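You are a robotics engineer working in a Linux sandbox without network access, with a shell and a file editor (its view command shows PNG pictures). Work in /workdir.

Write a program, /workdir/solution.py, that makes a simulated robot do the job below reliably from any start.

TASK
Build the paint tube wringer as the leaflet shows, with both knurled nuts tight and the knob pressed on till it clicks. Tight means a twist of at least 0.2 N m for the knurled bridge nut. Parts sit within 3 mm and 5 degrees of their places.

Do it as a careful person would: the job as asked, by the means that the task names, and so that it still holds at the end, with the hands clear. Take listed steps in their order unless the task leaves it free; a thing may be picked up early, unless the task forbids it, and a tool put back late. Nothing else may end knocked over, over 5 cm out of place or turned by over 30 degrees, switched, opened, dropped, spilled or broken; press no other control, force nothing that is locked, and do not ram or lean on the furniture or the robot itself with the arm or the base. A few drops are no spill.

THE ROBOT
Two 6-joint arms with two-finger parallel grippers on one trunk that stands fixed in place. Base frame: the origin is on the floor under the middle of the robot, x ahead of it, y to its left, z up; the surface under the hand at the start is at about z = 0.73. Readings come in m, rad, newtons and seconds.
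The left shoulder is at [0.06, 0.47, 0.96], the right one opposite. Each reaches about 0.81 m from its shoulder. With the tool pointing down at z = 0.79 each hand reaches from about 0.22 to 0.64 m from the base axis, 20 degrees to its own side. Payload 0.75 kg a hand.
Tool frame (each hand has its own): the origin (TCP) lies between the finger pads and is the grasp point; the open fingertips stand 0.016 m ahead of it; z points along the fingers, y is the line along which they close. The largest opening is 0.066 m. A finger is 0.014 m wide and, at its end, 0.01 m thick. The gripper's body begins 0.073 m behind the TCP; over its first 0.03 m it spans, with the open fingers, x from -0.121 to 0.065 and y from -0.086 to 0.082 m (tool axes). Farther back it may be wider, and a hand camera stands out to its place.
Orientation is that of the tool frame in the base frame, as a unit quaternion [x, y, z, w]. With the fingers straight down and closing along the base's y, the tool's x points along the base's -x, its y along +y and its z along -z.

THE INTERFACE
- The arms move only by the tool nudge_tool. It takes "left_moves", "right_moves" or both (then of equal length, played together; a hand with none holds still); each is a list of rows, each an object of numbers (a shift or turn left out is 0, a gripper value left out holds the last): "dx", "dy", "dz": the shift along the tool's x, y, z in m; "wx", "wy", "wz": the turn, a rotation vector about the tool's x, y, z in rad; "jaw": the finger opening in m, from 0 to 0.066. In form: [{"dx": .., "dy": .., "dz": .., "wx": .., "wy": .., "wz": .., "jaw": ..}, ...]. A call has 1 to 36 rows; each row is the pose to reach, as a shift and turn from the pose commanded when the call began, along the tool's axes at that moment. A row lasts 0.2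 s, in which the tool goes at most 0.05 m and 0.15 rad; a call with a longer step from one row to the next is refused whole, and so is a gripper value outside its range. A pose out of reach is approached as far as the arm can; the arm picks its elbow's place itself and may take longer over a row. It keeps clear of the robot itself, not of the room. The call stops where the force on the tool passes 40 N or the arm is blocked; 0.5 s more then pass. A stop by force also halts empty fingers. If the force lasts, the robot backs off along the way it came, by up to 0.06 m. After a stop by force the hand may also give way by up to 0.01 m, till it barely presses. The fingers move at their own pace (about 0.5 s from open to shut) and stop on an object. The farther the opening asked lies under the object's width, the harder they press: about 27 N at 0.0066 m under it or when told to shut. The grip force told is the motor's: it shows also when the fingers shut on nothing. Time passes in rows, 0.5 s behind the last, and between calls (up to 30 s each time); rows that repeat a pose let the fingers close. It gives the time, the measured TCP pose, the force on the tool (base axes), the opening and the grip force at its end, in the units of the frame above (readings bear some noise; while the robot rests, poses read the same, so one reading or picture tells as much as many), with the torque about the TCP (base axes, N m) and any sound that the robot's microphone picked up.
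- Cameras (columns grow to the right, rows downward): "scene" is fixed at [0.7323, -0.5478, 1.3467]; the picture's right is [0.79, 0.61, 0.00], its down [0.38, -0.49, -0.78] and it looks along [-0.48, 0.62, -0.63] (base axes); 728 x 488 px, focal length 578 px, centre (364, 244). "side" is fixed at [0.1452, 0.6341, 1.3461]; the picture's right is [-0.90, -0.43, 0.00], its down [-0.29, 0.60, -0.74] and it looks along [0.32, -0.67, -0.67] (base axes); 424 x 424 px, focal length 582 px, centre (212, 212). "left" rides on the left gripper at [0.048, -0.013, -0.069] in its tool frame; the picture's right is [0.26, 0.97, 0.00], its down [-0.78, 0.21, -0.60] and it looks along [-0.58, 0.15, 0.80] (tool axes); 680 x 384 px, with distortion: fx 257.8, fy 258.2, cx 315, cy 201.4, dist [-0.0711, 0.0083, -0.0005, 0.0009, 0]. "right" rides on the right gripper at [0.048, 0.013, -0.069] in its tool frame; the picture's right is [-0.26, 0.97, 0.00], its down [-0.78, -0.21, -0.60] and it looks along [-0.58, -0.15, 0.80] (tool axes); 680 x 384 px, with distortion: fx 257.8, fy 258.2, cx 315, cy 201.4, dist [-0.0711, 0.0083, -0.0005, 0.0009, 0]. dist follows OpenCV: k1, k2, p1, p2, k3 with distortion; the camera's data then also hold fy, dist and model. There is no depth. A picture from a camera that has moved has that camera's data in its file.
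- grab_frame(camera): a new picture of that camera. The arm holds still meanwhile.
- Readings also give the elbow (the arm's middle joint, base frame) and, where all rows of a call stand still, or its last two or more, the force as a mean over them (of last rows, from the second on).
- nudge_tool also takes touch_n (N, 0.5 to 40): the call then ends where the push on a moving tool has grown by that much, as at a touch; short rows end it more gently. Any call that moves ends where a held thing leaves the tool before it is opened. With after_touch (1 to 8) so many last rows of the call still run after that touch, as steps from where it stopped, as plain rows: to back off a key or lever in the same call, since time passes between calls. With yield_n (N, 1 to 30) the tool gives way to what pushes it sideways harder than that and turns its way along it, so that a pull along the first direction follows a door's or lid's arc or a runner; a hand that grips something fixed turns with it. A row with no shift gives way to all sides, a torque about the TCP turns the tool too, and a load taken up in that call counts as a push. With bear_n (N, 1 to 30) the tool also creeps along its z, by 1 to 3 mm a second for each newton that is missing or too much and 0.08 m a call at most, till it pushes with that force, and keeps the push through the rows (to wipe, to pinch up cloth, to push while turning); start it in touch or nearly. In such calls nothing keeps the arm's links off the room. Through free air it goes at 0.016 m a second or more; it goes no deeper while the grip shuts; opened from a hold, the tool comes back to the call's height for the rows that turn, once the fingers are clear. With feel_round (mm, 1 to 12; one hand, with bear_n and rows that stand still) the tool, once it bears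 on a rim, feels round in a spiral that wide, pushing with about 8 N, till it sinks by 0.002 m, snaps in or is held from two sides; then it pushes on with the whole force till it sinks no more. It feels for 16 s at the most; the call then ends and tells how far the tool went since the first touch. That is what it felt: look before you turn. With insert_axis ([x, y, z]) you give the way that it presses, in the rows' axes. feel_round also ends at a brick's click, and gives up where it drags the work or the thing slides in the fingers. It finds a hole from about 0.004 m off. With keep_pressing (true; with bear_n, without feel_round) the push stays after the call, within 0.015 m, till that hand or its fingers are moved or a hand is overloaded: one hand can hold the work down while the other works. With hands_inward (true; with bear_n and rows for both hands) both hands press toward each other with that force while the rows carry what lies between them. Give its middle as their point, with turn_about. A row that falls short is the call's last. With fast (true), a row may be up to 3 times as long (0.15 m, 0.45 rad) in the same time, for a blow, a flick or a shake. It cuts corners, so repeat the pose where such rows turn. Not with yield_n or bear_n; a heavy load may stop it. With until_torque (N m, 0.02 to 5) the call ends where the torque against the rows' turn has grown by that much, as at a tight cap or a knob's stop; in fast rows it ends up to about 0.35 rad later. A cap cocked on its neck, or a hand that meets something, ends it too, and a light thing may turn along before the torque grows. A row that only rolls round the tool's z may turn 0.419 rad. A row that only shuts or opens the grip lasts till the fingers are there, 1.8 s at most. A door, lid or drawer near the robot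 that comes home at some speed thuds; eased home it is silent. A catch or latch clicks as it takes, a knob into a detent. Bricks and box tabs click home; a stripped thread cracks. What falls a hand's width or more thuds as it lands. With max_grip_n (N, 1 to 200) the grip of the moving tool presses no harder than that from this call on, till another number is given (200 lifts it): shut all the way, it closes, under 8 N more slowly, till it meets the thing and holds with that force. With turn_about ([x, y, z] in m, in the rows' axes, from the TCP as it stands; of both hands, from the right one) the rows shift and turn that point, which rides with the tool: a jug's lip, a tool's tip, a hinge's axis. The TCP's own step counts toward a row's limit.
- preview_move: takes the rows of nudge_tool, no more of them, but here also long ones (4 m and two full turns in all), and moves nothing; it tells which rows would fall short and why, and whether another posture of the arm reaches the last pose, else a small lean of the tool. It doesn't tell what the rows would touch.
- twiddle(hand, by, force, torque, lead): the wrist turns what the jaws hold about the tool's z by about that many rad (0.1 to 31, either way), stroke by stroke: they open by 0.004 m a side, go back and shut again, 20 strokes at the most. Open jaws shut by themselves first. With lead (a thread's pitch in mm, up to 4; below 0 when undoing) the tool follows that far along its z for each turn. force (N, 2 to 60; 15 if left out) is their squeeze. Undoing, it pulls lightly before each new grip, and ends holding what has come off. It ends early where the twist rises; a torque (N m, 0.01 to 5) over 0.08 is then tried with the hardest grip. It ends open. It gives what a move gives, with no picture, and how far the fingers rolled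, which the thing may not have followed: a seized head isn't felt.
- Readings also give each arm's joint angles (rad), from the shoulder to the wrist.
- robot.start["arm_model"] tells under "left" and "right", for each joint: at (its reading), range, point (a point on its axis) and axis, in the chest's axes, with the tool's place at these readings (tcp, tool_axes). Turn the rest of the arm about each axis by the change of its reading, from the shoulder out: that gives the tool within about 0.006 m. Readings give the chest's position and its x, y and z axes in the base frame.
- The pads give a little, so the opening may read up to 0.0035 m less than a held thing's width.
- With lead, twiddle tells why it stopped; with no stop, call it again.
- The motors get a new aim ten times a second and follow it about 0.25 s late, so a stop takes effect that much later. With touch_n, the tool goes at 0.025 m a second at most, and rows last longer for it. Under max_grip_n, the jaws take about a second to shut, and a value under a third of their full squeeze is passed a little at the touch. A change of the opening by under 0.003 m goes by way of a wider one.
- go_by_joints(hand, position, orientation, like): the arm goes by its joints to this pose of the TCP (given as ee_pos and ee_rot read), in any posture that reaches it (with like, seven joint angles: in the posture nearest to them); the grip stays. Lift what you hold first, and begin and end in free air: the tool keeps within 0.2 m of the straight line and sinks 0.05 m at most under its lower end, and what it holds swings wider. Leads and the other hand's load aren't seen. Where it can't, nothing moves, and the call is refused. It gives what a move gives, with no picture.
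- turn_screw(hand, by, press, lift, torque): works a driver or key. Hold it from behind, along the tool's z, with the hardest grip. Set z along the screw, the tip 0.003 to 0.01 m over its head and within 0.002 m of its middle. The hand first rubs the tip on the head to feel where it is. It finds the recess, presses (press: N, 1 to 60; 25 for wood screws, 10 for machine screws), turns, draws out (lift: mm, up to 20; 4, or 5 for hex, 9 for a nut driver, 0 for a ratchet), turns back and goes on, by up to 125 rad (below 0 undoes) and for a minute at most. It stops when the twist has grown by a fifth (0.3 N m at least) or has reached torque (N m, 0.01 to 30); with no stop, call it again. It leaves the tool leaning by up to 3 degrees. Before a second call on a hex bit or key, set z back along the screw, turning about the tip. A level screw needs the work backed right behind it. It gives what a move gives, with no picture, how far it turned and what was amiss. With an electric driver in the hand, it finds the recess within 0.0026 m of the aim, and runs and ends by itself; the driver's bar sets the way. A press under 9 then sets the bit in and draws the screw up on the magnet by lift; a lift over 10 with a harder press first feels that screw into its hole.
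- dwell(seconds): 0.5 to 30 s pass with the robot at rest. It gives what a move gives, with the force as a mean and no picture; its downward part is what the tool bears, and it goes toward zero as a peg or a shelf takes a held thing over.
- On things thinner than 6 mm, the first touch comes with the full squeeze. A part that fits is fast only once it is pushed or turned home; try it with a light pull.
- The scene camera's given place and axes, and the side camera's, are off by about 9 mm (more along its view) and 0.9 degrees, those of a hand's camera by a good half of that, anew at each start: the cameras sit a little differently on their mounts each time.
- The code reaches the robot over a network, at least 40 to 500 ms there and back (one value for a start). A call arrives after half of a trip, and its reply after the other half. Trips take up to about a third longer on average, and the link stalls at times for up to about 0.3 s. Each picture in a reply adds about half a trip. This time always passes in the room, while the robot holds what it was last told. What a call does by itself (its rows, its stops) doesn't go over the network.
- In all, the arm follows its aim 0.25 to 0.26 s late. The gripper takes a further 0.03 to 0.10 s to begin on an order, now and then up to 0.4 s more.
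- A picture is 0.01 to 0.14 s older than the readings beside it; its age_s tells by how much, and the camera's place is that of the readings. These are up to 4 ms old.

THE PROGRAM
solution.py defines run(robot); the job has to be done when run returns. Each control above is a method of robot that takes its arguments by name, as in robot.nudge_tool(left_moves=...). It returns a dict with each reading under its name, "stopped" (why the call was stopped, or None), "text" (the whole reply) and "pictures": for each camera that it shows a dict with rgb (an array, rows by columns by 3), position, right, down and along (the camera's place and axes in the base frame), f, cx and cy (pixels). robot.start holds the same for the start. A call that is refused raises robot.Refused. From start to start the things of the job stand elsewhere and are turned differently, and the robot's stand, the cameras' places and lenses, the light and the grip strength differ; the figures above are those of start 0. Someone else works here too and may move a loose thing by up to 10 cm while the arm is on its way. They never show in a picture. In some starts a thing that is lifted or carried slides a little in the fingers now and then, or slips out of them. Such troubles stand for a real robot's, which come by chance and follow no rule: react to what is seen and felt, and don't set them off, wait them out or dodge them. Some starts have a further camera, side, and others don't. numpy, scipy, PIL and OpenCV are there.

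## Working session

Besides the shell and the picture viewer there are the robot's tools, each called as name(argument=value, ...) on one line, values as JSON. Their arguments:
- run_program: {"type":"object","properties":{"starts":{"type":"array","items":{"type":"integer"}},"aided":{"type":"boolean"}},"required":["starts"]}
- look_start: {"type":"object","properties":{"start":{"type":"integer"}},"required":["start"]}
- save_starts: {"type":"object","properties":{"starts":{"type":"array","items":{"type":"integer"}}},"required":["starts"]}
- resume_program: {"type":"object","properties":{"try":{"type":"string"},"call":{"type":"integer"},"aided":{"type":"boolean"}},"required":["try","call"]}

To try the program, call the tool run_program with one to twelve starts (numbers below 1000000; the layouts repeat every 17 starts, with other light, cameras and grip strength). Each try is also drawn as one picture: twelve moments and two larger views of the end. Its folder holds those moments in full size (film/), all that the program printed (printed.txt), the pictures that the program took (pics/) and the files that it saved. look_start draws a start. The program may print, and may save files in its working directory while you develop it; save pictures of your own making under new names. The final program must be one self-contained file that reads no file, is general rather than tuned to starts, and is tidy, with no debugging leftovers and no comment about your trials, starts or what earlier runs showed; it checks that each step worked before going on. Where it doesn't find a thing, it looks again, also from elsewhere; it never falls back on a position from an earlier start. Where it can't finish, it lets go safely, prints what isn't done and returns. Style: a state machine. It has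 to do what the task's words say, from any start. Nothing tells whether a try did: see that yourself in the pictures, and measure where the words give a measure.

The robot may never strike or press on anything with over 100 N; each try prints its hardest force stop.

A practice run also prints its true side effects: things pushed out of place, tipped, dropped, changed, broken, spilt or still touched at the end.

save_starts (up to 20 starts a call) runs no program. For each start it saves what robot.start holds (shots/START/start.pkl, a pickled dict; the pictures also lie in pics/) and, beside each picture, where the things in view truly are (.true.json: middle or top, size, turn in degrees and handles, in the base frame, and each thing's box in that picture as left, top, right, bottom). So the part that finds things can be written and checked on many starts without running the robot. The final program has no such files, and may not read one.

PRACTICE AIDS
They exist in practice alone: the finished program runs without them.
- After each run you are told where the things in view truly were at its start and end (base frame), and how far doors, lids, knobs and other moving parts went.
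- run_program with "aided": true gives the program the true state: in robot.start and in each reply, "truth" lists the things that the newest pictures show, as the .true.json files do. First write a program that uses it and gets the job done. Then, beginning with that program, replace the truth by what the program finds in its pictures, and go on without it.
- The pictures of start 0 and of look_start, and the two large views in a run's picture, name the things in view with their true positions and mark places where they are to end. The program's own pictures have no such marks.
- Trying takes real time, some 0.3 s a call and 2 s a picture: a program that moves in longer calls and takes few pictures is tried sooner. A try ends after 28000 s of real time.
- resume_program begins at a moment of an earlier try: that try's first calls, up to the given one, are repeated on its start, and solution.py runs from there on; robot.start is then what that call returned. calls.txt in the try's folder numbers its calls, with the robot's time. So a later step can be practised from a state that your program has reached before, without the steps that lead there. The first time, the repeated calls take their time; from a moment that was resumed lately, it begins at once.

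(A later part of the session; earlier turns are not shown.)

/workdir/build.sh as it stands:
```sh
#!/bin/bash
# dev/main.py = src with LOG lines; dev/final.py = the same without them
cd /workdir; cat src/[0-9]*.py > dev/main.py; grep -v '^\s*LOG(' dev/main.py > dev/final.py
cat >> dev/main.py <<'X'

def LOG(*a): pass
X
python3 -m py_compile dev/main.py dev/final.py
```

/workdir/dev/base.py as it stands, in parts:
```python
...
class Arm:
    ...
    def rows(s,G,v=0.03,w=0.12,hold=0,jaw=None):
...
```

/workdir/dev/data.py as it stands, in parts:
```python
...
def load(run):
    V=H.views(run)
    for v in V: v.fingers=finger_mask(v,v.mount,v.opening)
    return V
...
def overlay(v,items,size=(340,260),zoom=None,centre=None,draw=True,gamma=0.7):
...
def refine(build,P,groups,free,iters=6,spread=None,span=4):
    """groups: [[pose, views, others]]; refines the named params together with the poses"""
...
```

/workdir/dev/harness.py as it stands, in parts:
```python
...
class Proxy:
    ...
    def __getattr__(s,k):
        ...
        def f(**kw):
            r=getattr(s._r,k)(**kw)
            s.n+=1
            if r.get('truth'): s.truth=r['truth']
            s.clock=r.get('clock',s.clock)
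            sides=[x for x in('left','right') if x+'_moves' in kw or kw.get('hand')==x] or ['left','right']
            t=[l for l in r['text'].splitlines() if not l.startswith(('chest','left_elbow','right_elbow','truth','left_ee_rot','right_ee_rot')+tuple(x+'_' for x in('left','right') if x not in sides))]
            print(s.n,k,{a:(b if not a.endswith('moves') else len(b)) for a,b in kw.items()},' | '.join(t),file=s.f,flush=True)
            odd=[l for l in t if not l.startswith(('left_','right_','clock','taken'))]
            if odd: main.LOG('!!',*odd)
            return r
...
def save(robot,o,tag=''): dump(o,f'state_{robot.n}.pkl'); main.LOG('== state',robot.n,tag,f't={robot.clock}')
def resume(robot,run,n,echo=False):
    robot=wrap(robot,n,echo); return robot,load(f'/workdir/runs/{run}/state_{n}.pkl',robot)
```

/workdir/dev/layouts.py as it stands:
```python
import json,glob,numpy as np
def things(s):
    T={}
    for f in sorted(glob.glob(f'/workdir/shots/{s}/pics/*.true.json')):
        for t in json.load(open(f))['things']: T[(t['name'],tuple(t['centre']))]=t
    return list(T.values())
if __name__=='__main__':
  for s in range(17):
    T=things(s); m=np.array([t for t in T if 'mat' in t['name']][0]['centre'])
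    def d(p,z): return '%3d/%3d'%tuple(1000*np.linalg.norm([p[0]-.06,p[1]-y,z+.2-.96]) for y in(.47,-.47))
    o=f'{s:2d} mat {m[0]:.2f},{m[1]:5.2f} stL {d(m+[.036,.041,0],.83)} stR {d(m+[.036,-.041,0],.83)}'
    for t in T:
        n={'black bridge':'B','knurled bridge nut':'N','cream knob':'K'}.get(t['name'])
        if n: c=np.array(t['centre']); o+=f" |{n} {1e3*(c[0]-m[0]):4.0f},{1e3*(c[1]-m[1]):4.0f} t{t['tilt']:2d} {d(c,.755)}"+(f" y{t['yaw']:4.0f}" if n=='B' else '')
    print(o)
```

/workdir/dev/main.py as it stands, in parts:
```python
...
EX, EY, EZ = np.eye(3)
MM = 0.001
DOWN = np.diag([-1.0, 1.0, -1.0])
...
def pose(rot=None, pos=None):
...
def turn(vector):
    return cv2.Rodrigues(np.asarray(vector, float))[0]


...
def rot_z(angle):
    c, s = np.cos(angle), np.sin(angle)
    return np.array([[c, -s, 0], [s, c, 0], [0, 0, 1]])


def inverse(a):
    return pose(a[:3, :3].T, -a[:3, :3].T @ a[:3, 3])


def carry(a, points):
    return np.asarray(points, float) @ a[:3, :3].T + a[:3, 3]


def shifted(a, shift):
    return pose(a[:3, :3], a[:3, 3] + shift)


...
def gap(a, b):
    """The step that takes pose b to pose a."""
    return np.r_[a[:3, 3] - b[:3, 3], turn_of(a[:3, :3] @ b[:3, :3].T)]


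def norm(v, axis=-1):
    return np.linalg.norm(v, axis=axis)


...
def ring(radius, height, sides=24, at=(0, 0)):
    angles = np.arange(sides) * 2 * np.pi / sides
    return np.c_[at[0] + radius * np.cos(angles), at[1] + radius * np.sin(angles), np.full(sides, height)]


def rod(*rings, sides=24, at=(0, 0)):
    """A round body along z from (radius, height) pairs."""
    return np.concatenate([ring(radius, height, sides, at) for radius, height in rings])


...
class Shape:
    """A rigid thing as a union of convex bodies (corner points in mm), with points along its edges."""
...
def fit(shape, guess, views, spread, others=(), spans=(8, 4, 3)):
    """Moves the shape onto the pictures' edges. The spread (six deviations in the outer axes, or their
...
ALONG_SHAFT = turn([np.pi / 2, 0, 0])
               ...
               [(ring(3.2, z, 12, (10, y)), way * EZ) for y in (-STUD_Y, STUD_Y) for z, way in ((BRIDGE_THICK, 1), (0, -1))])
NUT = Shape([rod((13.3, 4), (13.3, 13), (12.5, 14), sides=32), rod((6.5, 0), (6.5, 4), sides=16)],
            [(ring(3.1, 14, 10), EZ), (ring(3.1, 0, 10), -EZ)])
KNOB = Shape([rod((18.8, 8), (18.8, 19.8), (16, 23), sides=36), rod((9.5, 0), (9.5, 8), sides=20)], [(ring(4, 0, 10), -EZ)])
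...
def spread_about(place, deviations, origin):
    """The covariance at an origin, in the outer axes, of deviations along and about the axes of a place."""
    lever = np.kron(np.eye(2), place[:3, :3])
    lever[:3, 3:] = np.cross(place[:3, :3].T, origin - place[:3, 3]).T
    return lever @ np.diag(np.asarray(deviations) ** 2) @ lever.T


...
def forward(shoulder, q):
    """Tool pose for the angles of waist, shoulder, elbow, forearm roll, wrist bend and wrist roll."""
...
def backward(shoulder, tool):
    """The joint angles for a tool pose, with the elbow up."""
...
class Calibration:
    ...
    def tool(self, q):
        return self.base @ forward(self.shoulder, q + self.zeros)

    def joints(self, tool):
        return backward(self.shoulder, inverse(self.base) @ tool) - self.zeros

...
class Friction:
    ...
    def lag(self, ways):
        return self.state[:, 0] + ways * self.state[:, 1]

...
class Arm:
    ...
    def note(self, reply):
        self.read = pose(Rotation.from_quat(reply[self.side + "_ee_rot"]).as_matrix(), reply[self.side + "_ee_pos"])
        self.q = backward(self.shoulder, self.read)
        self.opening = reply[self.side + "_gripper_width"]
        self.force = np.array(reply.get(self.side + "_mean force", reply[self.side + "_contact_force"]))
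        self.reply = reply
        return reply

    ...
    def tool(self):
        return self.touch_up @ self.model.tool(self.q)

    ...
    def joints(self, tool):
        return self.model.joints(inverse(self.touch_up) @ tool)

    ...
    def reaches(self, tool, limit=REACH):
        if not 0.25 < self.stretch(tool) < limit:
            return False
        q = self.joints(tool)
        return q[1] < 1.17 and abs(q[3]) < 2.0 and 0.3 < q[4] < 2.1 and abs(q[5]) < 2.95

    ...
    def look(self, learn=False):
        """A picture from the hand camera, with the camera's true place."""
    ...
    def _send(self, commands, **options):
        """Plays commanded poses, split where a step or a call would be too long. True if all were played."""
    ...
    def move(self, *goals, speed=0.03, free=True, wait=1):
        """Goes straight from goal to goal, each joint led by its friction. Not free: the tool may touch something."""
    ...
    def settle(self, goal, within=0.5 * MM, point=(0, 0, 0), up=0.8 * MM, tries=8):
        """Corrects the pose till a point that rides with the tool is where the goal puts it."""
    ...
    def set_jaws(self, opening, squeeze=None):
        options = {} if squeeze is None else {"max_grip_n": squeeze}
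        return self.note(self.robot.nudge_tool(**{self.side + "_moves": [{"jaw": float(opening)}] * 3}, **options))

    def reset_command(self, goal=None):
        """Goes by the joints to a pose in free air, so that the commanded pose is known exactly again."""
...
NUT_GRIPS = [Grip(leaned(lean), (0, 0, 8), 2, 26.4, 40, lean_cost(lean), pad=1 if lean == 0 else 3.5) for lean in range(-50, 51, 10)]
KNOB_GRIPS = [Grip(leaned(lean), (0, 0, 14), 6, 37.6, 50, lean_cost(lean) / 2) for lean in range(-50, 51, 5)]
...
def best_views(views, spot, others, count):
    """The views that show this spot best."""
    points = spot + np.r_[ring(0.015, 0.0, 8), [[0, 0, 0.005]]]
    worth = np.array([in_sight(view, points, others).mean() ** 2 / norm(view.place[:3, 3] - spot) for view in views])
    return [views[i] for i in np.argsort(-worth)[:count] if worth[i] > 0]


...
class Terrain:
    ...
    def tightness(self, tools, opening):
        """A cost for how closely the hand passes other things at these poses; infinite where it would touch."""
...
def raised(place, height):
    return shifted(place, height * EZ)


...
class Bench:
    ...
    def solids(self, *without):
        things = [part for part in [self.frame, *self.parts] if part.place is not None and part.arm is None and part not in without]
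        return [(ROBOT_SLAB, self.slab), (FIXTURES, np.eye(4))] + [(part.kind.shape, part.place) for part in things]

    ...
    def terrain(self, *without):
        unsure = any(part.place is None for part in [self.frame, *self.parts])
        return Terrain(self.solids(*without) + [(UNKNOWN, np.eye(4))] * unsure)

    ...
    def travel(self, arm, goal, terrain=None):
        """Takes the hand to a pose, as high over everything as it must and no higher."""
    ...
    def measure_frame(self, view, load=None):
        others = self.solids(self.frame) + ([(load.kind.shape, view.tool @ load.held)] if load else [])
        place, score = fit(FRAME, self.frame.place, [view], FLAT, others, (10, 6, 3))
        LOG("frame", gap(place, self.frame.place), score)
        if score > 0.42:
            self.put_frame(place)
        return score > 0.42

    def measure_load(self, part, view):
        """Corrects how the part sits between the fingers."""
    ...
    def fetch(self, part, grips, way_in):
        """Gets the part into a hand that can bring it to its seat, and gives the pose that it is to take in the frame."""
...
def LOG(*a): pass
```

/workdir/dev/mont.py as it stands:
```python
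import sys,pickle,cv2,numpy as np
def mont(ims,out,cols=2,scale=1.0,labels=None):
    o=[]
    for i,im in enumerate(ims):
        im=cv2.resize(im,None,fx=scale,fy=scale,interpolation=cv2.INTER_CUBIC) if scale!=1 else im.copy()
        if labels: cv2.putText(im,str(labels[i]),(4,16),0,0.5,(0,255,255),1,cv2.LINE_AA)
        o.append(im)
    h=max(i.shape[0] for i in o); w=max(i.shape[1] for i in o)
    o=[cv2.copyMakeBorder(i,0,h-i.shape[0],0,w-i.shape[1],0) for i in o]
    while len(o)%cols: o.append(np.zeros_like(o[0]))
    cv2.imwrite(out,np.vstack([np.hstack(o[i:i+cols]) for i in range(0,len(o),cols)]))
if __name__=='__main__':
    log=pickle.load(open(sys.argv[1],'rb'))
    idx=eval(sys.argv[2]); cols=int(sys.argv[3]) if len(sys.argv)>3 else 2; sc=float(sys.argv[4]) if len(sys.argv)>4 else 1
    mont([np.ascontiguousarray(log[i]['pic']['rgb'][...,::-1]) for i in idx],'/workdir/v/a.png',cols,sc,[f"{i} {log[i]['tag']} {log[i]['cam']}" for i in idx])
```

```bash
cd /workdir && cat runs/021_start5/log.txt
```

```text
3 !! left joints allow a turn about the tool's z of: [3.142, -2.967]
4 !! right joints allow a turn about the tool's z of: [2.967, -2.967]
6 !! right joints allow a turn about the tool's z of: [3.84, -2.094]
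8 !! right joints allow a turn about the tool's z of: [4.712, -1.222]
10 !! right joints allow a turn about the tool's z of: [3.491, -2.618]
12 !! right joints allow a turn about the tool's z of: [3.142, -2.793]
13 (unlocated)
14 !! right joints allow a turn about the tool's z of: [2.793, -3.142]
16 !! right joints allow a turn about the tool's z of: [1.92, -4.014]
18 !! right joints allow a turn about the tool's z of: [1.222, -4.712]
20 !! right joints allow a turn about the tool's z of: [1.92, -4.014]
22 !! right joints allow a turn about the tool's z of: [2.967, -2.967]
24 !! right joints allow a turn about the tool's z of: [2.967, -2.967]
26 !! right joints allow a turn about the tool's z of: [3.665, -2.269]
28 !! right joints allow a turn about the tool's z of: [1.92, -4.189]
30 !! right joints allow a turn about the tool's z of: [5.585, -0.524]
31 !! right joints allow a turn about the tool's z of: [5.585, -0.349]
33 !! right joints allow a turn about the tool's z of: [2.618, -3.491]
35 !! right joints allow a turn about the tool's z of: [1.396, -4.712]
37 !! right joints allow a turn about the tool's z of: [2.967, -3.142]
38 !! left joints allow a turn about the tool's z of: [2.967, -2.967]
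40 !! left joints allow a turn about the tool's z of: [2.094, -3.84]
42 !! left joints allow a turn about the tool's z of: [1.222, -4.712]
44 !! left joints allow a turn about the tool's z of: [2.793, -3.142]
46 !! left joints allow a turn about the tool's z of: [2.793, -3.142]
48 !! left joints allow a turn about the tool's z of: [2.967, -2.967]
50 !! left joints allow a turn about the tool's z of: [4.189, -1.92]
52 !! left joints allow a turn about the tool's z of: [4.887, -1.222]
54 !! left joints allow a turn about the tool's z of: [4.363, -1.745]
56 !! left joints allow a turn about the tool's z of: [2.967, -2.967]
58 !! left joints allow a turn about the tool's z of: [3.142, -2.967]
60 !! left joints allow a turn about the tool's z of: [2.269, -3.665]
62 !! left joints allow a turn about the tool's z of: [4.189, -1.745]
64 !! left joints allow a turn about the tool's z of: [0.349, -5.585]
65 !! left joints allow a turn about the tool's z of: [0.349, -5.585]
67 !! left joints allow a turn about the tool's z of: [3.491, -2.618]
69 !! left joints allow a turn about the tool's z of: [4.712, -1.396]
70 found frame <-0.1,0.4,-0.0 y0 t0> 0.62
70 found steel <-60.4,174.8,14.5 y0 t90> 0.661
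70 found brass <40.0,175.2,14.0 y1 t89> 0.76
70 found bridge <33.2,-140.0,8.6 y11 t5> 0.654
70 found nutL <-62.0,-145.9,0.0 y0 t0> 0.702
70 found nutR <136.1,-157.8,0.0 y-0 t0> 0.665
70 found knob <-37.5,-268.0,-2.7 y-40 t39> 0.491
70 == state 70  t=181.1
70 plan steel 0.781 left <-60.4,171.3,22.0 y90 t0> <19.9,-3.1,45.5 y90 t0> None
71 !! left joints allow a turn about the tool's z of: [4.712, -1.396]
72 !! left joints allow a turn about the tool's z of: [2.094, -3.84]
73 measure steel [0.2 0.7 -0.1|-0.6 -0.1 0.3] 0.672
74 !! left joints allow a turn about the tool's z of: [2.094, -4.014]
75 !! left joints allow a turn about the tool's z of: [2.094, -4.014]
76 !! left joints allow a turn about the tool's z of: [2.094, -4.014]
76 at grip steel [-1.1 -0.2 0.2|-0.0 0.2 -0.3] [0.5 1.7 1.5]
77 !! left joints allow a turn about the tool's z of: [2.094, -4.014]
78 !! left joints allow a turn about the tool's z of: [2.094, -3.84]
79 load steel [-0.2 0.2 0.0|-0.4 -1.3 0.7] 0.617 0.0206
79 == state 79 held t=217.1
80 !! left joints allow a turn about the tool's z of: [2.269, -3.665]
81 !! left joints allow a turn about the tool's z of: [2.269, -3.665]
82 load steel [-0.1 0.0 0.3|-0.1 -0.4 0.3] 0.731 0.0206
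82 frame [0.1 -0.1 -0.0|-0.0 -0.0 -0.0] 0.646
83 !! left joints allow a turn about the tool's z of: [2.269, -3.665]
84 !! left joints allow a turn about the tool's z of: [2.269, -3.665]
85 !! left joints allow a turn about the tool's z of: [2.269, -3.665]
86 !! left joints allow a turn about the tool's z of: [2.269, -3.665]
87 !! left joints allow a turn about the tool's z of: [2.269, -3.665]
88 !! left joints allow a turn about the tool's z of: [2.269, -3.665]
88 settled True [0.1 -0.5 49.7|0.1 -0.2 -0.2]
89 !! left joints allow a turn about the tool's z of: [2.269, -3.665]
89 down 45 [0.4 -1.0 45.0|-0.1 -0.2 -0.2] [-0.2 0.3 -0.7]
90 !! left joints allow a turn about the tool's z of: [2.269, -3.665]
90 down 40 [0.8 -0.9 41.5|-0.0 -0.3 -0.2] [0.3 2.2 2.4]
91 !! left joints allow a turn about the tool's z of: [2.269, -3.665]
91 down 35 [1.0 -0.9 36.3|0.2 -0.2 -0.4] [-0.2 2.3 1]
92 !! left joints allow a turn about the tool's z of: [2.269, -3.665]
92 down 30 [0.4 -0.6 31.3|0.2 -0.2 -0.2] [0.3 1.8 1.6]
93 !! left joints allow a turn about the tool's z of: [2.269, -3.665]
93 down 25 [0.2 -0.5 25.4|0.2 -0.0 -0.2] [-0.4 1.6 0.8]
94 !! left joints allow a turn about the tool's z of: [2.269, -3.665]
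94 down 20 [0.3 -0.6 20.4|0.2 -0.0 -0.3] [-0.6 2.3 2.2]
95 !! left joints allow a turn about the tool's z of: [2.269, -3.665]
95 down 15 [0.2 -0.3 15.0|0.3 -0.0 -0.3] [-1.8 2 0.1]
96 !! left joints allow a turn about the tool's z of: [2.269, -3.665]
96 down 10 [0.4 -0.6 10.9|0.2 -0.2 -0.3] [0.7 1.6 2]
97 !! left joints allow a turn about the tool's z of: [2.269, -3.665]
97 down 5 [0.4 -0.7 5.9|0.3 -0.1 -0.3] [-0.7 0.9 1.7]
98 !! left joints allow a turn about the tool's z of: [2.269, -3.665]
98 down -1 [0.4 -0.4 0.3|0.2 -0.1 -0.3] [-1.2 2.3 3.6]
99 load steel [-0.8 -0.4 -1.0|0.8 1.5 -0.7] 0.568 0.0206
99 frame [0.1 0.1 0.0|-0.0 -0.0 -0.1] 0.547
99 end [0.3 -1.6 1.0|1.9 0.8 0.5]
100 !! left joints allow a turn about the tool's z of: [2.269, -3.665]
101 !! left joints allow a turn about the tool's z of: [2.269, -3.665]
102 frame [-0.0 -0.3 -0.0|-0.0 -0.0 0.1] 0.623
102 measure steel [0.4 -0.7 0.4|0.6 0.8 0.4] 0.678
102 == state 102 steel t=247.7
102 plan brass 0.0877 left <40.0,171.5,21.4 y91 t1> <20.1,-3.3,66.5 y90 t0> None
103 !! left joints allow a turn about the tool's z of: [2.269, -3.665]
104 !! left joints allow a turn about the tool's z of: [1.92, -4.014]
105 measure brass [-0.0 0.4 0.3|-0.5 -0.0 -0.0] 0.747
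106 !! left joints allow a turn about the tool's z of: [1.92, -4.014]
107 !! left joints allow a turn about the tool's z of: [1.92, -4.014]
108 !! left joints allow a turn about the tool's z of: [1.92, -4.014]
108 at grip brass [0.9 0.0 -0.7|-0.1 0.0 -0.1] [0 -0.3 1.4]
109 !! left joints allow a turn about the tool's z of: [1.92, -4.014]
110 !! left joints allow a turn about the tool's z of: [1.92, -4.014]
111 load brass [-0.3 0.1 -0.0|-0.3 -1.9 0.7] 0.66 0.0211
111 == state 111 held t=261.8
112 !! left joints allow a turn about the tool's z of: [2.269, -3.665]
113 !! left joints allow a turn about the tool's z of: [2.269, -3.665]
114 load brass [-0.1 0.1 0.3|-0.2 -0.5 0.3] 0.713 0.0211
114 frame [-0.1 0.1 0.0|-0.0 -0.0 -0.0] 0.672
115 !! left joints allow a turn about the tool's z of: [2.269, -3.665]
116 !! left joints allow a turn about the tool's z of: [2.269, -3.665]
117 !! left joints allow a turn about the tool's z of: [2.269, -3.665]
117 settled True [-0.2 0.1 28.5|0.1 0.1 0.1]
118 !! left joints allow a turn about the tool's z of: [2.269, -3.665]
118 down 24 [0.0 -0.8 25.0|-0.1 0.0 -0.2] [1.2 0.4 -0.4]
119 !! left joints allow a turn about the tool's z of: [2.269, -3.665]
119 down 19 [0.8 -1.0 19.5|0.0 -0.1 -0.3] [-0.2 -0.2 -1.1]
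120 !! left joints allow a turn about the tool's z of: [2.269, -3.665]
120 down 14 [0.3 -0.7 14.3|0.0 -0.1 -0.3] [0.3 0.1 -0.1]
121 !! left joints allow a turn about the tool's z of: [2.269, -3.665]
121 down 9 [0.3 -0.8 10.5|0.0 -0.1 -0.3] [-0.7 0.9 0]
122 !! left joints allow a turn about the tool's z of: [2.269, -3.665]
122 down 4 [0.0 -0.6 4.2|0.2 0.1 -0.2] [0 1.3 0.9]
123 !! left joints allow a turn about the tool's z of: [2.269, -3.665]
123 down -1 [0.3 -0.7 0.6|0.2 0.1 -0.4] [-1.9 3.4 3]
124 load brass [0.0 -0.1 -0.3|0.1 0.1 -0.1] 0.623 0.0211
124 frame [0.1 0.0 0.0|-0.0 -0.0 0.0] 0.602
124 end [0.7 -0.7 0.7|0.5 0.3 -0.3]
125 !! left joints allow a turn about the tool's z of: [2.269, -3.665]
126 !! left joints allow a turn about the tool's z of: [2.269, -3.665]
127 frame [-0.0 -0.0 -0.0|-0.0 -0.0 -0.0] 0.712
127 measure brass [0.6 0.5 1.1|0.5 -0.4 0.7] 0.583
127 == state 127 brass t=283.6
127 plan bridge 1.15 left <31.0,-136.8,27.7 y-79 t5> <27.1,3.8,93.2 y-90 t0> None
128 !! left joints allow a turn about the tool's z of: [2.269, -3.665]
129 !! left joints allow a turn about the tool's z of: [5.76, -0.175]
130 !! left joints allow a turn about the tool's z of: [5.76, -0.175]
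131 measure bridge [-0.2 0.1 -0.1|0.3 -0.3 -0.0] 0.617
132 !! left joints allow a turn about the tool's z of: [5.76, -0.175]
133 !! left joints allow a turn about the tool's z of: [5.76, -0.175]
134 !! left joints allow a turn about the tool's z of: [5.76, -0.175]
135 !! left joints allow a turn about the tool's z of: [5.76, -0.175]
136 !! left joints allow a turn about the tool's z of: [5.76, -0.175]
137 !! left joints allow a turn about the tool's z of: [5.76, -0.175]
137 at grip bridge [-0.7 0.5 -1.2|-0.0 0.1 -0.0] [-3.2 3.9 1]
138 !! left joints allow a turn about the tool's z of: [5.76, -0.175]
139 !! left joints allow a turn about the tool's z of: [5.76, -0.175]
140 load bridge [-0.7 -0.2 -0.0|0.5 -0.2 0.2] 0.74 0.0453
140 == state 140 held t=306.3
141 !! left joints allow a turn about the tool's z of: [5.411, -0.524]
142 !! left joints allow a turn about the tool's z of: [5.411, -0.524]
143 load bridge [-0.0 -0.0 0.1|-0.2 -0.1 -0.0] 0.801 0.0453
143 frame [0.0 0.0 -0.0|0.0 -0.0 0.3] 0.816
144 !! left joints allow a turn about the tool's z of: [5.411, -0.524]
145 !! left joints allow a turn about the tool's z of: [5.411, -0.524]
146 !! left joints allow a turn about the tool's z of: [5.411, -0.524]
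147 !! left joints allow a turn about the tool's z of: [5.411, -0.524]
147 settled True [0.1 -0.4 22.7|0.2 -0.0 -0.0]
148 !! left joints allow a turn about the tool's z of: [5.411, -0.524]
148 down 17.5 [-0.3 -0.1 16.4|0.2 -0.0 -0.1] [1.2 -1.3 0.7]
149 !! left joints allow a turn about the tool's z of: [5.411, -0.524]
149 down 12.5 [-0.5 -0.2 11.2|0.1 -0.0 -0.1] [0.3 0.5 0.5]
150 !! left joints allow a turn about the tool's z of: [5.411, -0.524]
150 down 7.5 [-0.3 -0.5 6.6|0.1 -0.0 -0.1] [0.7 0.2 -0.6]
151 !! left joints allow a turn about the tool's z of: [5.411, -0.524]
151 down 2.5 [-0.1 -0.3 1.4|0.1 -0.1 -0.2] [1.5 -0.3 -0.1]
152 !! left joints allow a turn about the tool's z of: [5.411, -0.524]
152 down -1 [-0.2 -0.4 0.1|0.0 -0.3 -0.2] [0.6 -0.1 3.2]
153 load bridge [-0.2 0.0 0.1|0.0 -0.2 -0.0] 0.739 0.0453
153 frame [-0.0 -0.3 -0.0|0.0 -0.0 -0.3] 0.634
153 end [-0.5 -0.5 -0.1|0.2 -0.4 0.1]
154 !! left joints allow a turn about the tool's z of: [5.411, -0.524]
155 !! left joints allow a turn about the tool's z of: [5.411, -0.524]
156 frame [-0.1 -0.1 -0.0|-0.0 -0.0 -0.2] 0.766
156 measure bridge [-0.4 -0.1 -0.4|0.3 -0.9 0.3] 0.797
156 == state 156 bridge t=327.6
```

```bash
cd /workdir && sed -i "s/odd=\[l for l in t if not l.startswith(('left_','right_','clock','taken'))\]/odd=[l for l in t if not l.startswith(('left_','right_','clock','taken','left joints','right joints'))]/" dev/harness.py
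cat > dev/tr.py <<'E'
import numpy as np, main
def tell(robot,*names,cam='scene'):
    robot.grab_frame(camera=cam); m=[t for t in robot.truth if 'mat' in t['name']]; m=np.array(m[0]['centre']) if m else np.zeros(3); m[2]=.738
    main.LOG('   T',' ; '.join(f"{t['name'].split()[-1]} {((np.array(t['centre'])-m)*1e3).round().astype(int)} y{t['yaw']:.0f} t{t['tilt']}" for t in robot.truth if any(n in t['name'] for n in names)))
E
cat > solution.py <<'E'
import sys; sys.path.insert(0,'/workdir/dev')
from main import *
import main,harness as H
from tr import tell
def roll(arm,angle,step=0.41,**o):
    n=int(abs(angle)/step)+1; done=0
    while done<n:
        k=min(34,n-done); rows=[{'wz':angle*(i+1)/n} for i in range(k)]; done+=k
        r=arm.note(arm.robot.nudge_tool(**{arm.side+'_moves':rows},**o))
        if r['stopped']: arm.command=arm.read; return False
        arm.command=arm.command@pose(rot_z(rows[-1]['wz']))
    arm.aim=np.r_[arm.aim[:5],arm.aim[5]+angle]
    return True
def relax(arm):
    arm.ways=np.zeros(6); arm.aim=arm.q; arm._send([forward(arm.shoulder,arm.q+arm.friction.lag(0))])
def run(robot):
    robot,b=H.resume(robot,'021_start5',156); LOG=main.LOG
    part=b.parts[3]; b.fetch(part,[g for g in NUT_GRIPS if g.cost==0],EZ); arm=part.arm
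    def tool_at(h,q5):
        T=pose(DOWN,carry(b.frame.place,[.037,.04,h])); return T@pose(rot_z(q5-arm.joints(T)[5]))
    def at(h): 
        T=tool_at(.0893+h,-2.7); return shifted(T,-T[:3,:3]@part.held[:3,3])
    err=lambda:gap(arm.tool@part.held,b.frame.place@pose(None,[.037,.04,.083]))[:3]*1e3
    b.travel(arm,at(0.024)); arm.move(at(0.014),speed=0.006)
    v=arm.look(); b.measure_load(part,v); b.measure_frame(v,part); LOG('held',part.held)
    arm.move(at(0.010),speed=0.006); arm.settle(at(0.007),point=part.held[:3,3],up=1.5*MM); LOG('settled',err())
    for h in (0.002,-0.002): arm.move(at(h),speed=0.004,free=False); LOG('down',err(),arm.force)
    tq=lambda:arm.reply[arm.side+'_ft_torque'][2]
    roll(arm,5.4); LOG('rolled',err(),arm.force,tq(),arm.q[5],arm.opening,arm.reply[arm.side+'_gripper_force'])
    part.place=arm.tool@part.held; arm.set_jaws(0.037); part.arm=None; part.fitted=True
    def nut():
        v=arm.look(); b.measure_frame(v); g=b.frame.place@pose(None,[.037,.04,part.place[2,3]])
        p,s=fit(NUT,g,[v],[2e-4,2e-4,1.5e-3,.005,.005,1e-4],b.solids(part),(6,3,3)); part.place=p; LOG('nut',p,s,'tool',gap(arm.tool,tool_at(.101,arm.q[5])))
    nut(); tell(robot,'nut')
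    for k in range(5):
        roll(arm,-2.7-arm.q[5]); LOG('back',gap(arm.tool,tool_at(.101,-2.7)))
        if norm(gap(arm.tool,tool_at(.101,-2.7))[:3])>1.2*MM: arm.settle(tool_at(.101,-2.7),0.7*MM,up=1.0*MM)
        relax(arm); arm.set_jaws(0); o=arm.opening
        ok=roll(arm,5.4,until_torque=0.12); LOG('stroke',k,ok,arm.q[5],o,arm.opening,arm.force,tq()); arm.set_jaws(0.037); nut()
        if not ok: break
    tell(robot,'nut','frame'); H.save(robot,b)
    for k in range(4):
        roll(arm,-2.7-arm.q[5])
        if norm(gap(arm.tool,tool_at(.101,-2.7))[:3])>1.2*MM: arm.settle(tool_at(.101,-2.7),0.7*MM,up=1.0*MM)
        relax(arm); arm.set_jaws(0); o=arm.opening
        ok=roll(arm,5.0,0.148,until_torque=0.08); LOG('slow',k,ok,arm.q[5],o,arm.opening,arm.force,tq())
        if not ok: break
        arm.set_jaws(0.037); nut()
    tell(robot,'nut','frame'); H.save(robot,b)
E
```

```text
(no output)
```

resume_program(try="021_start5", call=156, aided=true)

```text
start 5: the program ran to its end; ended at 463 s after 76 calls; force stops 0; side effects: wr nut1 is still touched; picture: runs/022_start5/film.png
truly, at the start (base frame, m): steel drive roller middle [0.28, 0.293, 0.753], turned 0.0 degrees; brass roller middle [0.38, 0.305, 0.753], turned 0.0 degrees; black bridge middle [0.373, -0.01, 0.747], turned -79.0 degrees; knurled bridge nut middle [0.476, -0.028, 0.745], turned 47.0 degrees; knurled bridge nut middle [0.278, -0.016, 0.745], turned -6.0 degrees; cream knob middle [0.298, -0.143, 0.744], turned -23.0 degrees; wringer frame middle [0.343, 0.13, 0.784], turned -90.0 degrees; wringer work mat middle [0.34, 0.13, 0.743], turned -90.0 degrees; wringer leaflet middle [0.652, 0.098, 0.863], turned -96.0 degrees
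truly, at the end (base frame, m): steel drive roller middle [0.36, 0.118, 0.776], turned 0.0 degrees; brass roller middle [0.36, 0.129, 0.797], turned 0.0 degrees; black bridge middle [0.367, 0.13, 0.812], turned -90.0 degrees; knurled bridge nut middle [0.476, -0.028, 0.745], turned 47.0 degrees; knurled bridge nut middle [0.377, 0.17, 0.828], turned 145.0 degrees; cream knob middle [0.298, -0.144, 0.744], turned -23.0 degrees; wringer frame middle [0.342, 0.13, 0.784], turned -90.0 degrees; wringer work mat middle [0.34, 0.13, 0.743], turned -90.0 degrees; wringer leaflet middle [0.652, 0.098, 0.863], turned -96.0 degrees
```

```bash
cd /workdir && cat runs/022_start5/log.txt
```

```text
156 plan nutL 0.0207 left <-61.3,-146.6,18.0 y135 t0> <37.8,39.0,107.3 y135 t0> None
159 measure nutL [0.2 -0.0 0.4|-0.1 -0.1 0.1] 0.585
164 at grip nutL [-0.4 1.0 -0.9|0.2 0.2 0.1] [-1.7 3.3 0.3]
167 load nutL [1.0 -0.6 -2.0|0.5 -2.4 -0.0] 0.731 0.0262
170 load nutL [0.5 -0.1 -0.5|-0.2 0.6 -0.0] 0.812 0.0262
170 frame [0.1 0.3 -0.0|0.0 -0.0 -0.0] 0.723
170 held <1.4,-0.6,14.5 y135 t2>
173 settled [-0.206 0.111 13.2]
174 down [0.591 -0.477 9.76] [0.4 1.3 5.9]
175 down [0.708 -0.502 9.68] [-1.6 2.4 10.9]
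176 rolled [1.33 0.203 8.3] [-0.7 2.5 10] 0.09 2.68 0.0253 27.3
178 frame [-0.2 -0.0 -0.0|0.0 0.0 0.3] 0.538
178 nut <36.8,40.2,89.0 y0 t0> 0.463 tool [-0.7 0.3 -0.5|0.3 0.1 -0.2]
179    T nut [ 136 -158    7] y47 t0 ; nut [37 40 95] y-155 t0
180 back [-1.7 0.6 -1.3|0.2 0.2 -1.2]
186 stroke 0 True 2.69 0.0265 0.0265 [2.9 -1.6 0.4] 0.07
188 frame [-0.2 -0.1 0.0|0.0 0.0 0.0] 0.541
188 nut <36.6,40.2,87.9 y0 t0> 0.483 tool [1.4 -0.6 0.1|-0.0 -0.4 -0.2]
189 back [0.8 0.8 0.6|-0.0 -0.1 -1.2]
195 stroke 1 True 2.69 0.0265 0.0264 [1.8 -0.3 -0.4] 0.03
197 frame [-0.0 0.0 -0.0|0.0 0.0 0.1] 0.537
197 nut <36.5,40.2,87.1 y0 t0> 0.454 tool [0.9 -0.4 -0.8|0.1 -0.5 -0.4]
198 back [0.1 1.1 -0.1|-0.0 -0.1 -1.0]
201 stroke 2 True 2.7 0.0258 0.0258 [0.1 -0.7 -0.4] 0.07
203 frame [-0.1 0.0 -0.0|0.0 0.0 0.1] 0.531
203 nut <36.4,40.3,86.2 y0 t0> 0.505 tool [0.1 0.1 -1.0|0.1 -0.3 -0.3]
204 back [-0.2 0.9 -0.3|-0.1 -0.2 -1.3]
207 stroke 3 True 2.7 0.0261 0.026 [0.7 -0.4 0.1] 0.06
209 frame [-0.0 0.1 0.0|0.0 0.0 -0.1] 0.533
209 nut <36.4,40.3,85.4 y0 t0> 0.468 tool [-0.3 0.2 -1.3|0.1 -0.3 -0.3]
210 back [-0.7 1.1 -0.5|-0.0 -0.1 -1.6]
216 stroke 4 True 2.68 0.0266 0.0266 [1.5 1.5 -0.6] 0.06
218 frame [0.1 0.1 0.0|0.0 0.0 -0.0] 0.532
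218 nut <36.4,40.5,84.8 y0 t0> 0.464 tool [1.3 -1.3 -1.5|0.1 -0.5 -0.5]
219    T nut [ 136 -158    7] y47 t0 ; nut [37 40 91] y106 t0 ; frame [ 2  0 46] y-90 t0
219 == state 219  t=431.9
225 slow 0 True 2.29 0.0262 0.0262 [1 0.9 -0.5] 0.08
227 frame [0.1 0.2 0.0|0.0 0.0 -0.0] 0.567
227 nut <36.9,40.7,84.0 y0 t0> 0.521 tool [0.6 -0.2 0.0|0.2 -0.4 -0.4]
231 !! stopped in row 6 (left hand): the torque grew by the amount asked; the commanded pose is now the measured one
231 slow 1 False -2.01 0.026 0.0259 [0.7 -0.3 2.1] -0.12
232    T nut [ 136 -158    7] y47 t0 ; nut [37 40 90] y145 t0 ; frame [ 2  0 46] y-90 t0
232 == state 232  t=462.4
```

```bash
cd /workdir && cat > solution.py <<'E'
import sys; sys.path.insert(0,'/workdir/dev')
from main import *
import main,harness as H
from tr import tell
def run(robot):
    robot,b=H.resume(robot,'022_start5',232); LOG=main.LOG; arm=b.left
    def step(a,n=3):
        r=arm.note(robot.nudge_tool(left_moves=[{'wz':a}]*n)); arm.command=arm.command@pose(rot_z(a))
        LOG('step',a,'q5 %.3f lag %.3f'%(arm.q[5],backward(arm.shoulder,arm.command)[5]-arm.q[5]),arm.force,'tq',r['left_ft_torque'][2],arm.opening,r['left_gripper_force'])
    for i in range(14):
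        step(0.03 if i<8 else 0.06)
        if i in(3,7,10,13): tell(robot,'nut','frame')
    arm.set_jaws(0.037); v=arm.look(); b.measure_frame(v); tell(robot,'nut','frame')
E
cd dev; cat > /tmp/o.py <<'E'
import sys; sys.path.insert(0,'/workdir/dev')
from data import *
V={v.call:v for v in load('022_start5')}
b=H.load('/workdir/runs/022_start5/state_232.pkl')
I=[]
for c,p in ((159,pose(None,[-.0619,-.1459,0])),(167,V[167].tool@pose(DOWN,[0,0,.017])),(178,pose(None,[.037,.0403,.088])),(227,pose(None,[.037,.0403,.0831]))):
    for d in (False,True): I.append(overlay(V[c],[(NUT,p)],(400,330),draw=d))
mont(I,'/workdir/v/a.png',4)
E
python3 /tmp/o.py
```

```text
(no output)
```

resume_program(try="022_start5", call=232, aided=true)

```text
start 5: the program ran to its end; ended at 485 s after 21 calls; force stops 0; side effects: none; picture: runs/023_start5/film.png
truly, at the start (base frame, m): steel drive roller middle [0.28, 0.293, 0.753], turned 0.0 degrees; brass roller middle [0.38, 0.305, 0.753], turned 0.0 degrees; black bridge middle [0.373, -0.01, 0.747], turned -79.0 degrees; knurled bridge nut middle [0.476, -0.028, 0.745], turned 47.0 degrees; knurled bridge nut middle [0.278, -0.016, 0.745], turned -6.0 degrees; cream knob middle [0.298, -0.143, 0.744], turned -23.0 degrees; wringer frame middle [0.343, 0.13, 0.784], turned -90.0 degrees; wringer work mat middle [0.34, 0.13, 0.743], turned -90.0 degrees; wringer leaflet middle [0.652, 0.098, 0.863], turned -96.0 degrees
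truly, at the end (base frame, m): steel drive roller middle [0.36, 0.118, 0.776], turned 0.0 degrees; black bridge middle [0.367, 0.131, 0.812], turned -90.0 degrees; knurled bridge nut middle [0.476, -0.028, 0.745], turned 47.0 degrees; knurled bridge nut middle [0.377, 0.171, 0.828], turned 128.0 degrees; cream knob middle [0.298, -0.144, 0.744], turned -23.0 degrees; wringer frame middle [0.342, 0.13, 0.784], turned -90.0 degrees; wringer work mat middle [0.34, 0.13, 0.743], turned -90.0 degrees; wringer leaflet middle [0.652, 0.098, 0.863], turned -96.0 degrees
```

```bash
cd /workdir && cat runs/023_start5/log.txt
```

```text
233 step 0.03 q5 -2.041 lag 0.056 [-0.36 -0.28 0.66] tq 0.12 0.0256 26.4
234 step 0.03 q5 -2.014 lag 0.059 [-0.12 -0.46 0.56] tq 0.12 0.0256 26.6
235 step 0.03 q5 -1.980 lag 0.055 [-0.29 -0.35 0.39] tq 0.16 0.0256 26.9
236 step 0.03 q5 -1.953 lag 0.058 [-0.51 -0.24 0.16] tq 0.14 0.0256 26.9
237    T nut [ 136 -158    7] y47 t0 ; nut [37 41 90] y142 t0 ; frame [ 2  0 46] y-90 t0
238 step 0.03 q5 -1.927 lag 0.062 [-0.46 -0.04 1.41] tq 0.17 0.0256 27.2
239 step 0.03 q5 -1.889 lag 0.054 [-0.87 0.13 1.72] tq 0.15 0.0256 26.8
240 step 0.03 q5 -1.861 lag 0.056 [-0.81 0.29 1.77] tq 0.19 0.0256 26.7
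241 step 0.03 q5 -1.834 lag 0.059 [-0.93 -0.05 1.91] tq 0.18 0.0256 26.8
242    T nut [ 136 -158    7] y47 t0 ; nut [37 41 90] y137 t0 ; frame [ 2  0 46] y-90 t0
243 step 0.06 q5 -1.773 lag 0.058 [-1.38 0.33 1.64] tq 0.25 0.0256 26.9
244 step 0.06 q5 -1.710 lag 0.056 [-1.38 -0.08 1.74] tq 0.29 0.0256 27
245 step 0.06 q5 -1.662 lag 0.067 [-1.94 0.22 1.76] tq 0.35 0.0257 27.1
246    T nut [ 136 -158    7] y47 t0 ; nut [37 41 90] y130 t0 ; frame [ 2  0 46] y-90 t0
247 step 0.06 q5 -1.595 lag 0.060 [-1.66 0.56 1.43] tq 0.26 0.0263 26.9
248 step 0.06 q5 -1.534 lag 0.060 [-1.59 0.19 1.22] tq 0.29 0.0263 26.9
249 step 0.06 q5 -1.471 lag 0.056 [-1.35 0.81 1.31] tq 0.24 0.0264 27
250    T nut [ 136 -158    7] y47 t0 ; nut [37 41 90] y128 t0 ; frame [ 2  0 46] y-90 t0
252 frame [-0.3 0.3 -0.0|-0.0 -0.0 0.4] 0.511
253    T nut [ 136 -158    7] y47 t0 ; nut [37 41 90] y128 t0 ; frame [ 2  0 46] y-90 t0
```

View /workdir/v/a.png

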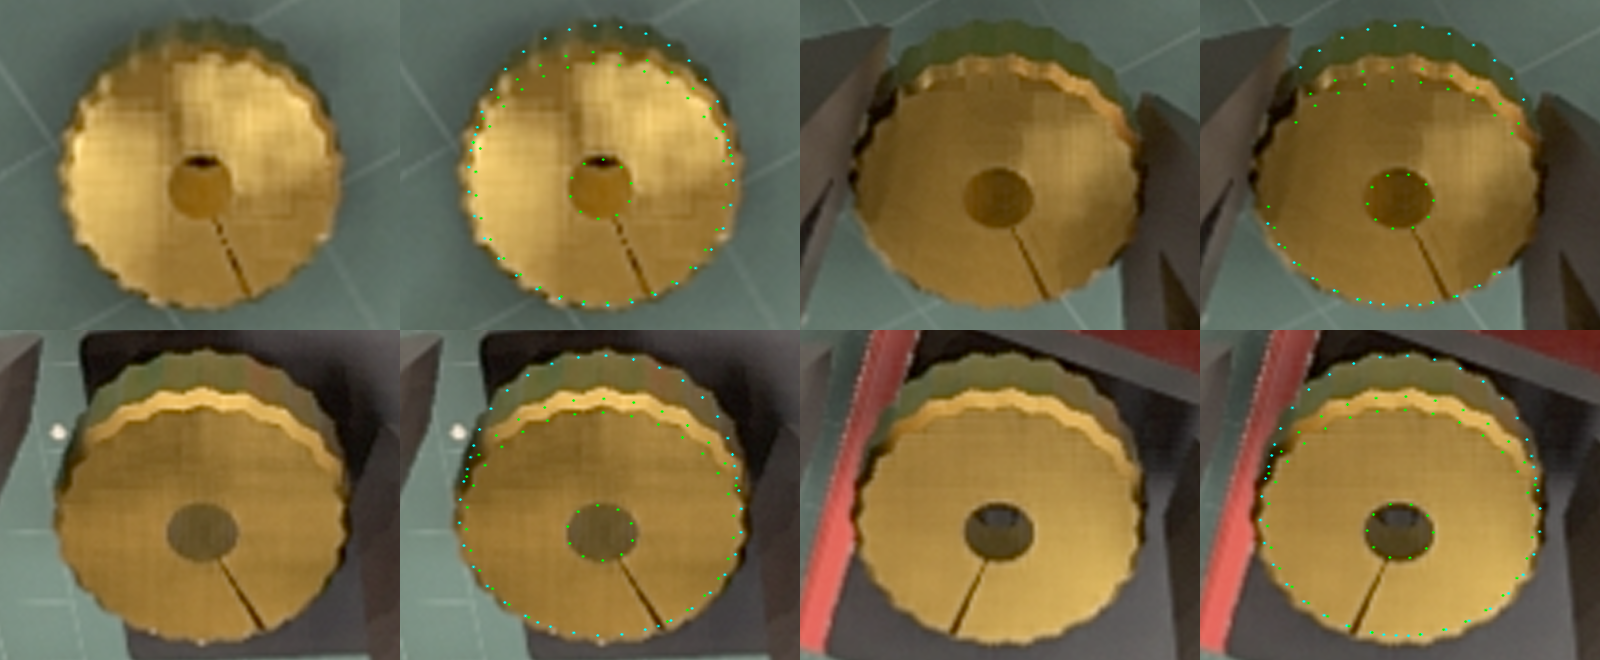

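```bash
cd /workdir/dev
cat > /tmp/o.py <<'E'
import sys; sys.path.insert(0,'/workdir/dev')
from data import *
print([ (t['name'],t['size']) for t in layouts.things(0)])
V={v.call:v for v in load('022_start5')}
def nut(R,Rt,h0,h1,H,r): return Shape([rod((R,h0),(R,h1),(Rt,H),sides=32),rod((6.5,0),(6.5,h0),sides=16)],[(ring(r,H,10),EZ),(ring(r,0,10),-EZ)])
G=[[pose(None,[-.0619,-.1459,0]),[V[159]],[]]]+[[pose(None,[.037,.0403,z]),[V[c]],[]] for c,z in((227,.0831),(218,.0839),(209,.08476),(197,.08562),(188,.08648),(178,.08734))]
W=[v for v in load('021_start5') if v.call<=70 and v.located]
for c in([-.062,-.1459,0],[.1361,-.1578,0]): G.append([pose(None,c),best_views(W,np.array(c),[(FRAME,np.eye(4))],8),[(FRAME,np.eye(4))]])
P=refine(nut,dict(R=13.6,Rt=12.8,h0=4,h1=13,H=14,r=3.2),G,['R','Rt','h0','h1','r','H'],spread=[1e-3,1e-3,1e-5,1e-4,1e-4,1e-4],span=3)
print([g[0][:3,3]*1e3 for g in G]); N=nut(**P)
for c in (167,170):
    v=V[c]; g=v.tool@pose(DOWN,[0,0,.017]); p,s=fit(N,g,[v],spread_about(v.tool,IN_FINGERS,g[:3,3]),(),(12,6,3)); print(H.fmt(gap(inverse(v.tool)@p,pose(DOWN))),s)
E
python3 /tmp/o.py
```

```text
[('steel drive roller', [0.022, 0.022, 0.112]), ('brass roller', [0.022, 0.022, 0.089]), ('black bridge', [0.104, 0.046, 0.017]), ('knurled bridge nut', [0.027, 0.027, 0.014]), ('knurled bridge nut', [0.027, 0.027, 0.014]), ('cream knob', [0.04, 0.04, 0.023]), ('wringer frame', [0.116, 0.115, 0.093]), ('wringer work mat', [0.52, 0.34, 0.027]), ('wringer leaflet', [0.42, 0.193, 0.265])]
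scores [0.7 0.7 0.7 0.7 0.7 0.7 0.7 0.8 0.6]
{'R': (13.33, 0.03), 'Rt': (13.25, 0.05), 'h0': (2.09, 0.16), 'h1': (13.71, 0.1), 'r': (3.21, 1.5), 'H': (14.62, 0.56)}
[array([ -62. , -145.7,   -0. ]), array([36.7, 40.5, 83.1]), array([36.7, 40.6, 83.9]), array([36.8, 40.6, 84.8]), array([36.4, 40.4, 85.6]), array([36.5, 40.3, 86.5]), array([36.5, 40.2, 87.3]), array([ -62. , -145.8,   -0. ]), array([ 136.1, -157.8,   -0. ])]
[-1.1 -0.2 19.1|0.2 -1.3 -0.0] 0.7324317887053433
[-0.9 -0.1 19.0|0.0 -1.0 -0.0] 0.7716072020890911
```

```bash
cd /workdir/dev && cat > /tmp/o.py <<'E'
import sys; sys.path.insert(0,'/workdir/dev')
from data import *
V={v.call:v for v in load('022_start5')}
def nut(R,Rt,h0,h1): return Shape([rod((R,h0),(R,h1),(Rt,14),sides=32),rod((6.5,0),(6.5,h0),sides=16)],[(ring(3.2,14,12),EZ),(ring(3.2,0,12),-EZ)])
for R,Rt,h0,h1 in [(13.3,12.5,4,13),(13.5,12.7,4,13),(13.5,12.9,3,13.2),(13.6,12.8,3,13),(13.6,13,4,13.2),(13.7,12.9,4,13),(13.7,12.9,3,13),(13.5,13.3,3,13.7),(13.6,13.4,3,13.7)]:
    N=nut(R,Rt,h0,h1); o=[]
    for g,v in [(pose(None,[-.0619,-.1459,0]),V[159])]+[(pose(None,[.037,.0403,z]),V[c]) for c,z in((227,.08315),(218,.08395),(209,.0848),(197,.0865),(178,.0882))]+[(V[c].tool@pose(DOWN,[0,0,.0175]),V[c]) for c in(167,170)]:
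        p,s=fit(N,g,[v],spread_about(v.tool,IN_FINGERS*[1,3,1,1,.3,1],g[:3,3]),(),(12,6,3)); o.append([(p-g)[2,3]*1e3,s*10])
    o=np.array(o); print(R,Rt,h0,h1,o[:,0],o[:,1].mean().round(2))
E
python3 /tmp/o.py
```

```text
13.3 12.5 4 13 [3.5 3.4 3.2 3.3 3.4 3.2 2.9 3. ] 7.62
13.5 12.7 4 13 [2.1 2.3 2.3 2.4 2.5 2.2 1.9 2. ] 7.68
13.5 12.9 3 13.2 [0.9 1.1 1.  1.4 1.5 1.3 0.6 0.7] 7.53
13.6 12.8 3 13 [1.2 1.8 1.4 1.6 1.9 1.6 0.9 1. ] 7.36
13.6 13 4 13.2 [0.7 1.2 1.1 1.3 1.5 1.2 1.  0.9] 7.81
13.7 12.9 4 13 [0.9 1.3 1.3 1.4 1.5 1.3 1.  1.1] 7.74
13.7 12.9 3 13 [0.4 1.2 0.9 1.2 1.4 1.2 0.4 0.6] 7.4
13.5 13.3 3 13.7 [-0.7 -0.8 -0.1  0.1  0.1  0.1 -0.4 -0.3] 7.45
13.6 13.4 3 13.7 [-1.3 -1.1 -0.6 -0.4 -0.4 -0.3 -0.8 -0.7] 7.46
```

```bash
cd /workdir && python3 - <<'E'
p='/workdir/src/27_parts.py'; s=open(p).read()
s=s.replace("rod((13.3, 4), (13.3, 13), (12.5, 14), sides=32)","rod((13.85, 4), (13.85, 13.2), (13.15, 14), sides=32)").replace("[(ring(3.1, 14, 10), EZ), (ring(3.1, 0, 10), -EZ)])","[(ring(3.2, 14, 12), EZ), (ring(3.2, 0, 12), -EZ)])")
open(p,'w').write(s)
E
./build.sh; cat > solution.py <<'E'
import sys; sys.path.insert(0,'/workdir/dev')
from main import *
import main,harness as H
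from tr import tell
def run(robot):
    robot,b=H.resume(robot,'022_start5',232); robot.n=253; LOG=main.LOG; L,R=b.arms
    L.note(robot.dwell(seconds=0.5)); L.command=L.read; L.move(raised(L.tool,0.04)); L.reset_command()
    part=b.parts[5]; part.seat=pose(ALONG_SHAFT,[.02,-.055,.038])
    seat=b.fetch(part,KNOB_GRIPS,-EY); arm=part.arm; LOG('held',part.held,arm.side,seat); tell(robot,'knob')
    seat[1,3]=-0.0676
    at=lambda d:shifted(b.frame.place@seat,EY*d)@inverse(part.held)
    err=lambda:gap(arm.tool@part.held,b.frame.place@seat)
    b.travel(arm,at(-0.02)); v=arm.look(); b.measure_load(part,v); b.measure_frame(v,part)
    rot=turn([-np.pi/4,0,0])@rot_z(np.pi/2)@DOWN; LOG(rot)
    brace=lambda d:pose(rot,carry(b.frame.place,[.02,.0497+d,.042])-rot@[.0085,0,.016])
    LOG('brace',L.reaches(brace(0)),b.terrain().tightness([brace(0.006)],0.03))
    L.set_jaws(0.03); b.travel(L,brace(0.02)); L.look(); L.move(brace(0.006),speed=0.005); L.settle(brace(0.001),1*MM); LOG('left',gap(L.tool,brace(0)),L.force); L.look()
    arm.move(at(-0.008),speed=0.005); v=arm.look(); b.measure_load(part,v); b.measure_frame(v,part)
    arm.settle(at(-0.003),0.5*MM,part.held[:3,3],0.5*MM); LOG('settled',err()); H.save(robot,(b,seat))
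    for d in np.arange(0.002,0.05,0.004):
        arm.move(at(d),speed=0.004,free=False); L.note(arm.reply); LOG('push',d*1e3,err(),arm.force,arm.opening,'L',gap(L.tool,brace(0))[:3]*1e3,L.force)
        if round(d*1e3)%12==2: v=arm.look(); b.measure_load(part,v); b.measure_frame(v,part); tell(robot,'knob','frame')
        if 'click' in arm.reply['text'] or norm(arm.force)>32: break
    v=arm.look(); b.measure_load(part,v); b.measure_frame(v,part); tell(robot,'knob','frame','drive'); H.save(robot,(b,seat))
E
```

```text
(no output)
```

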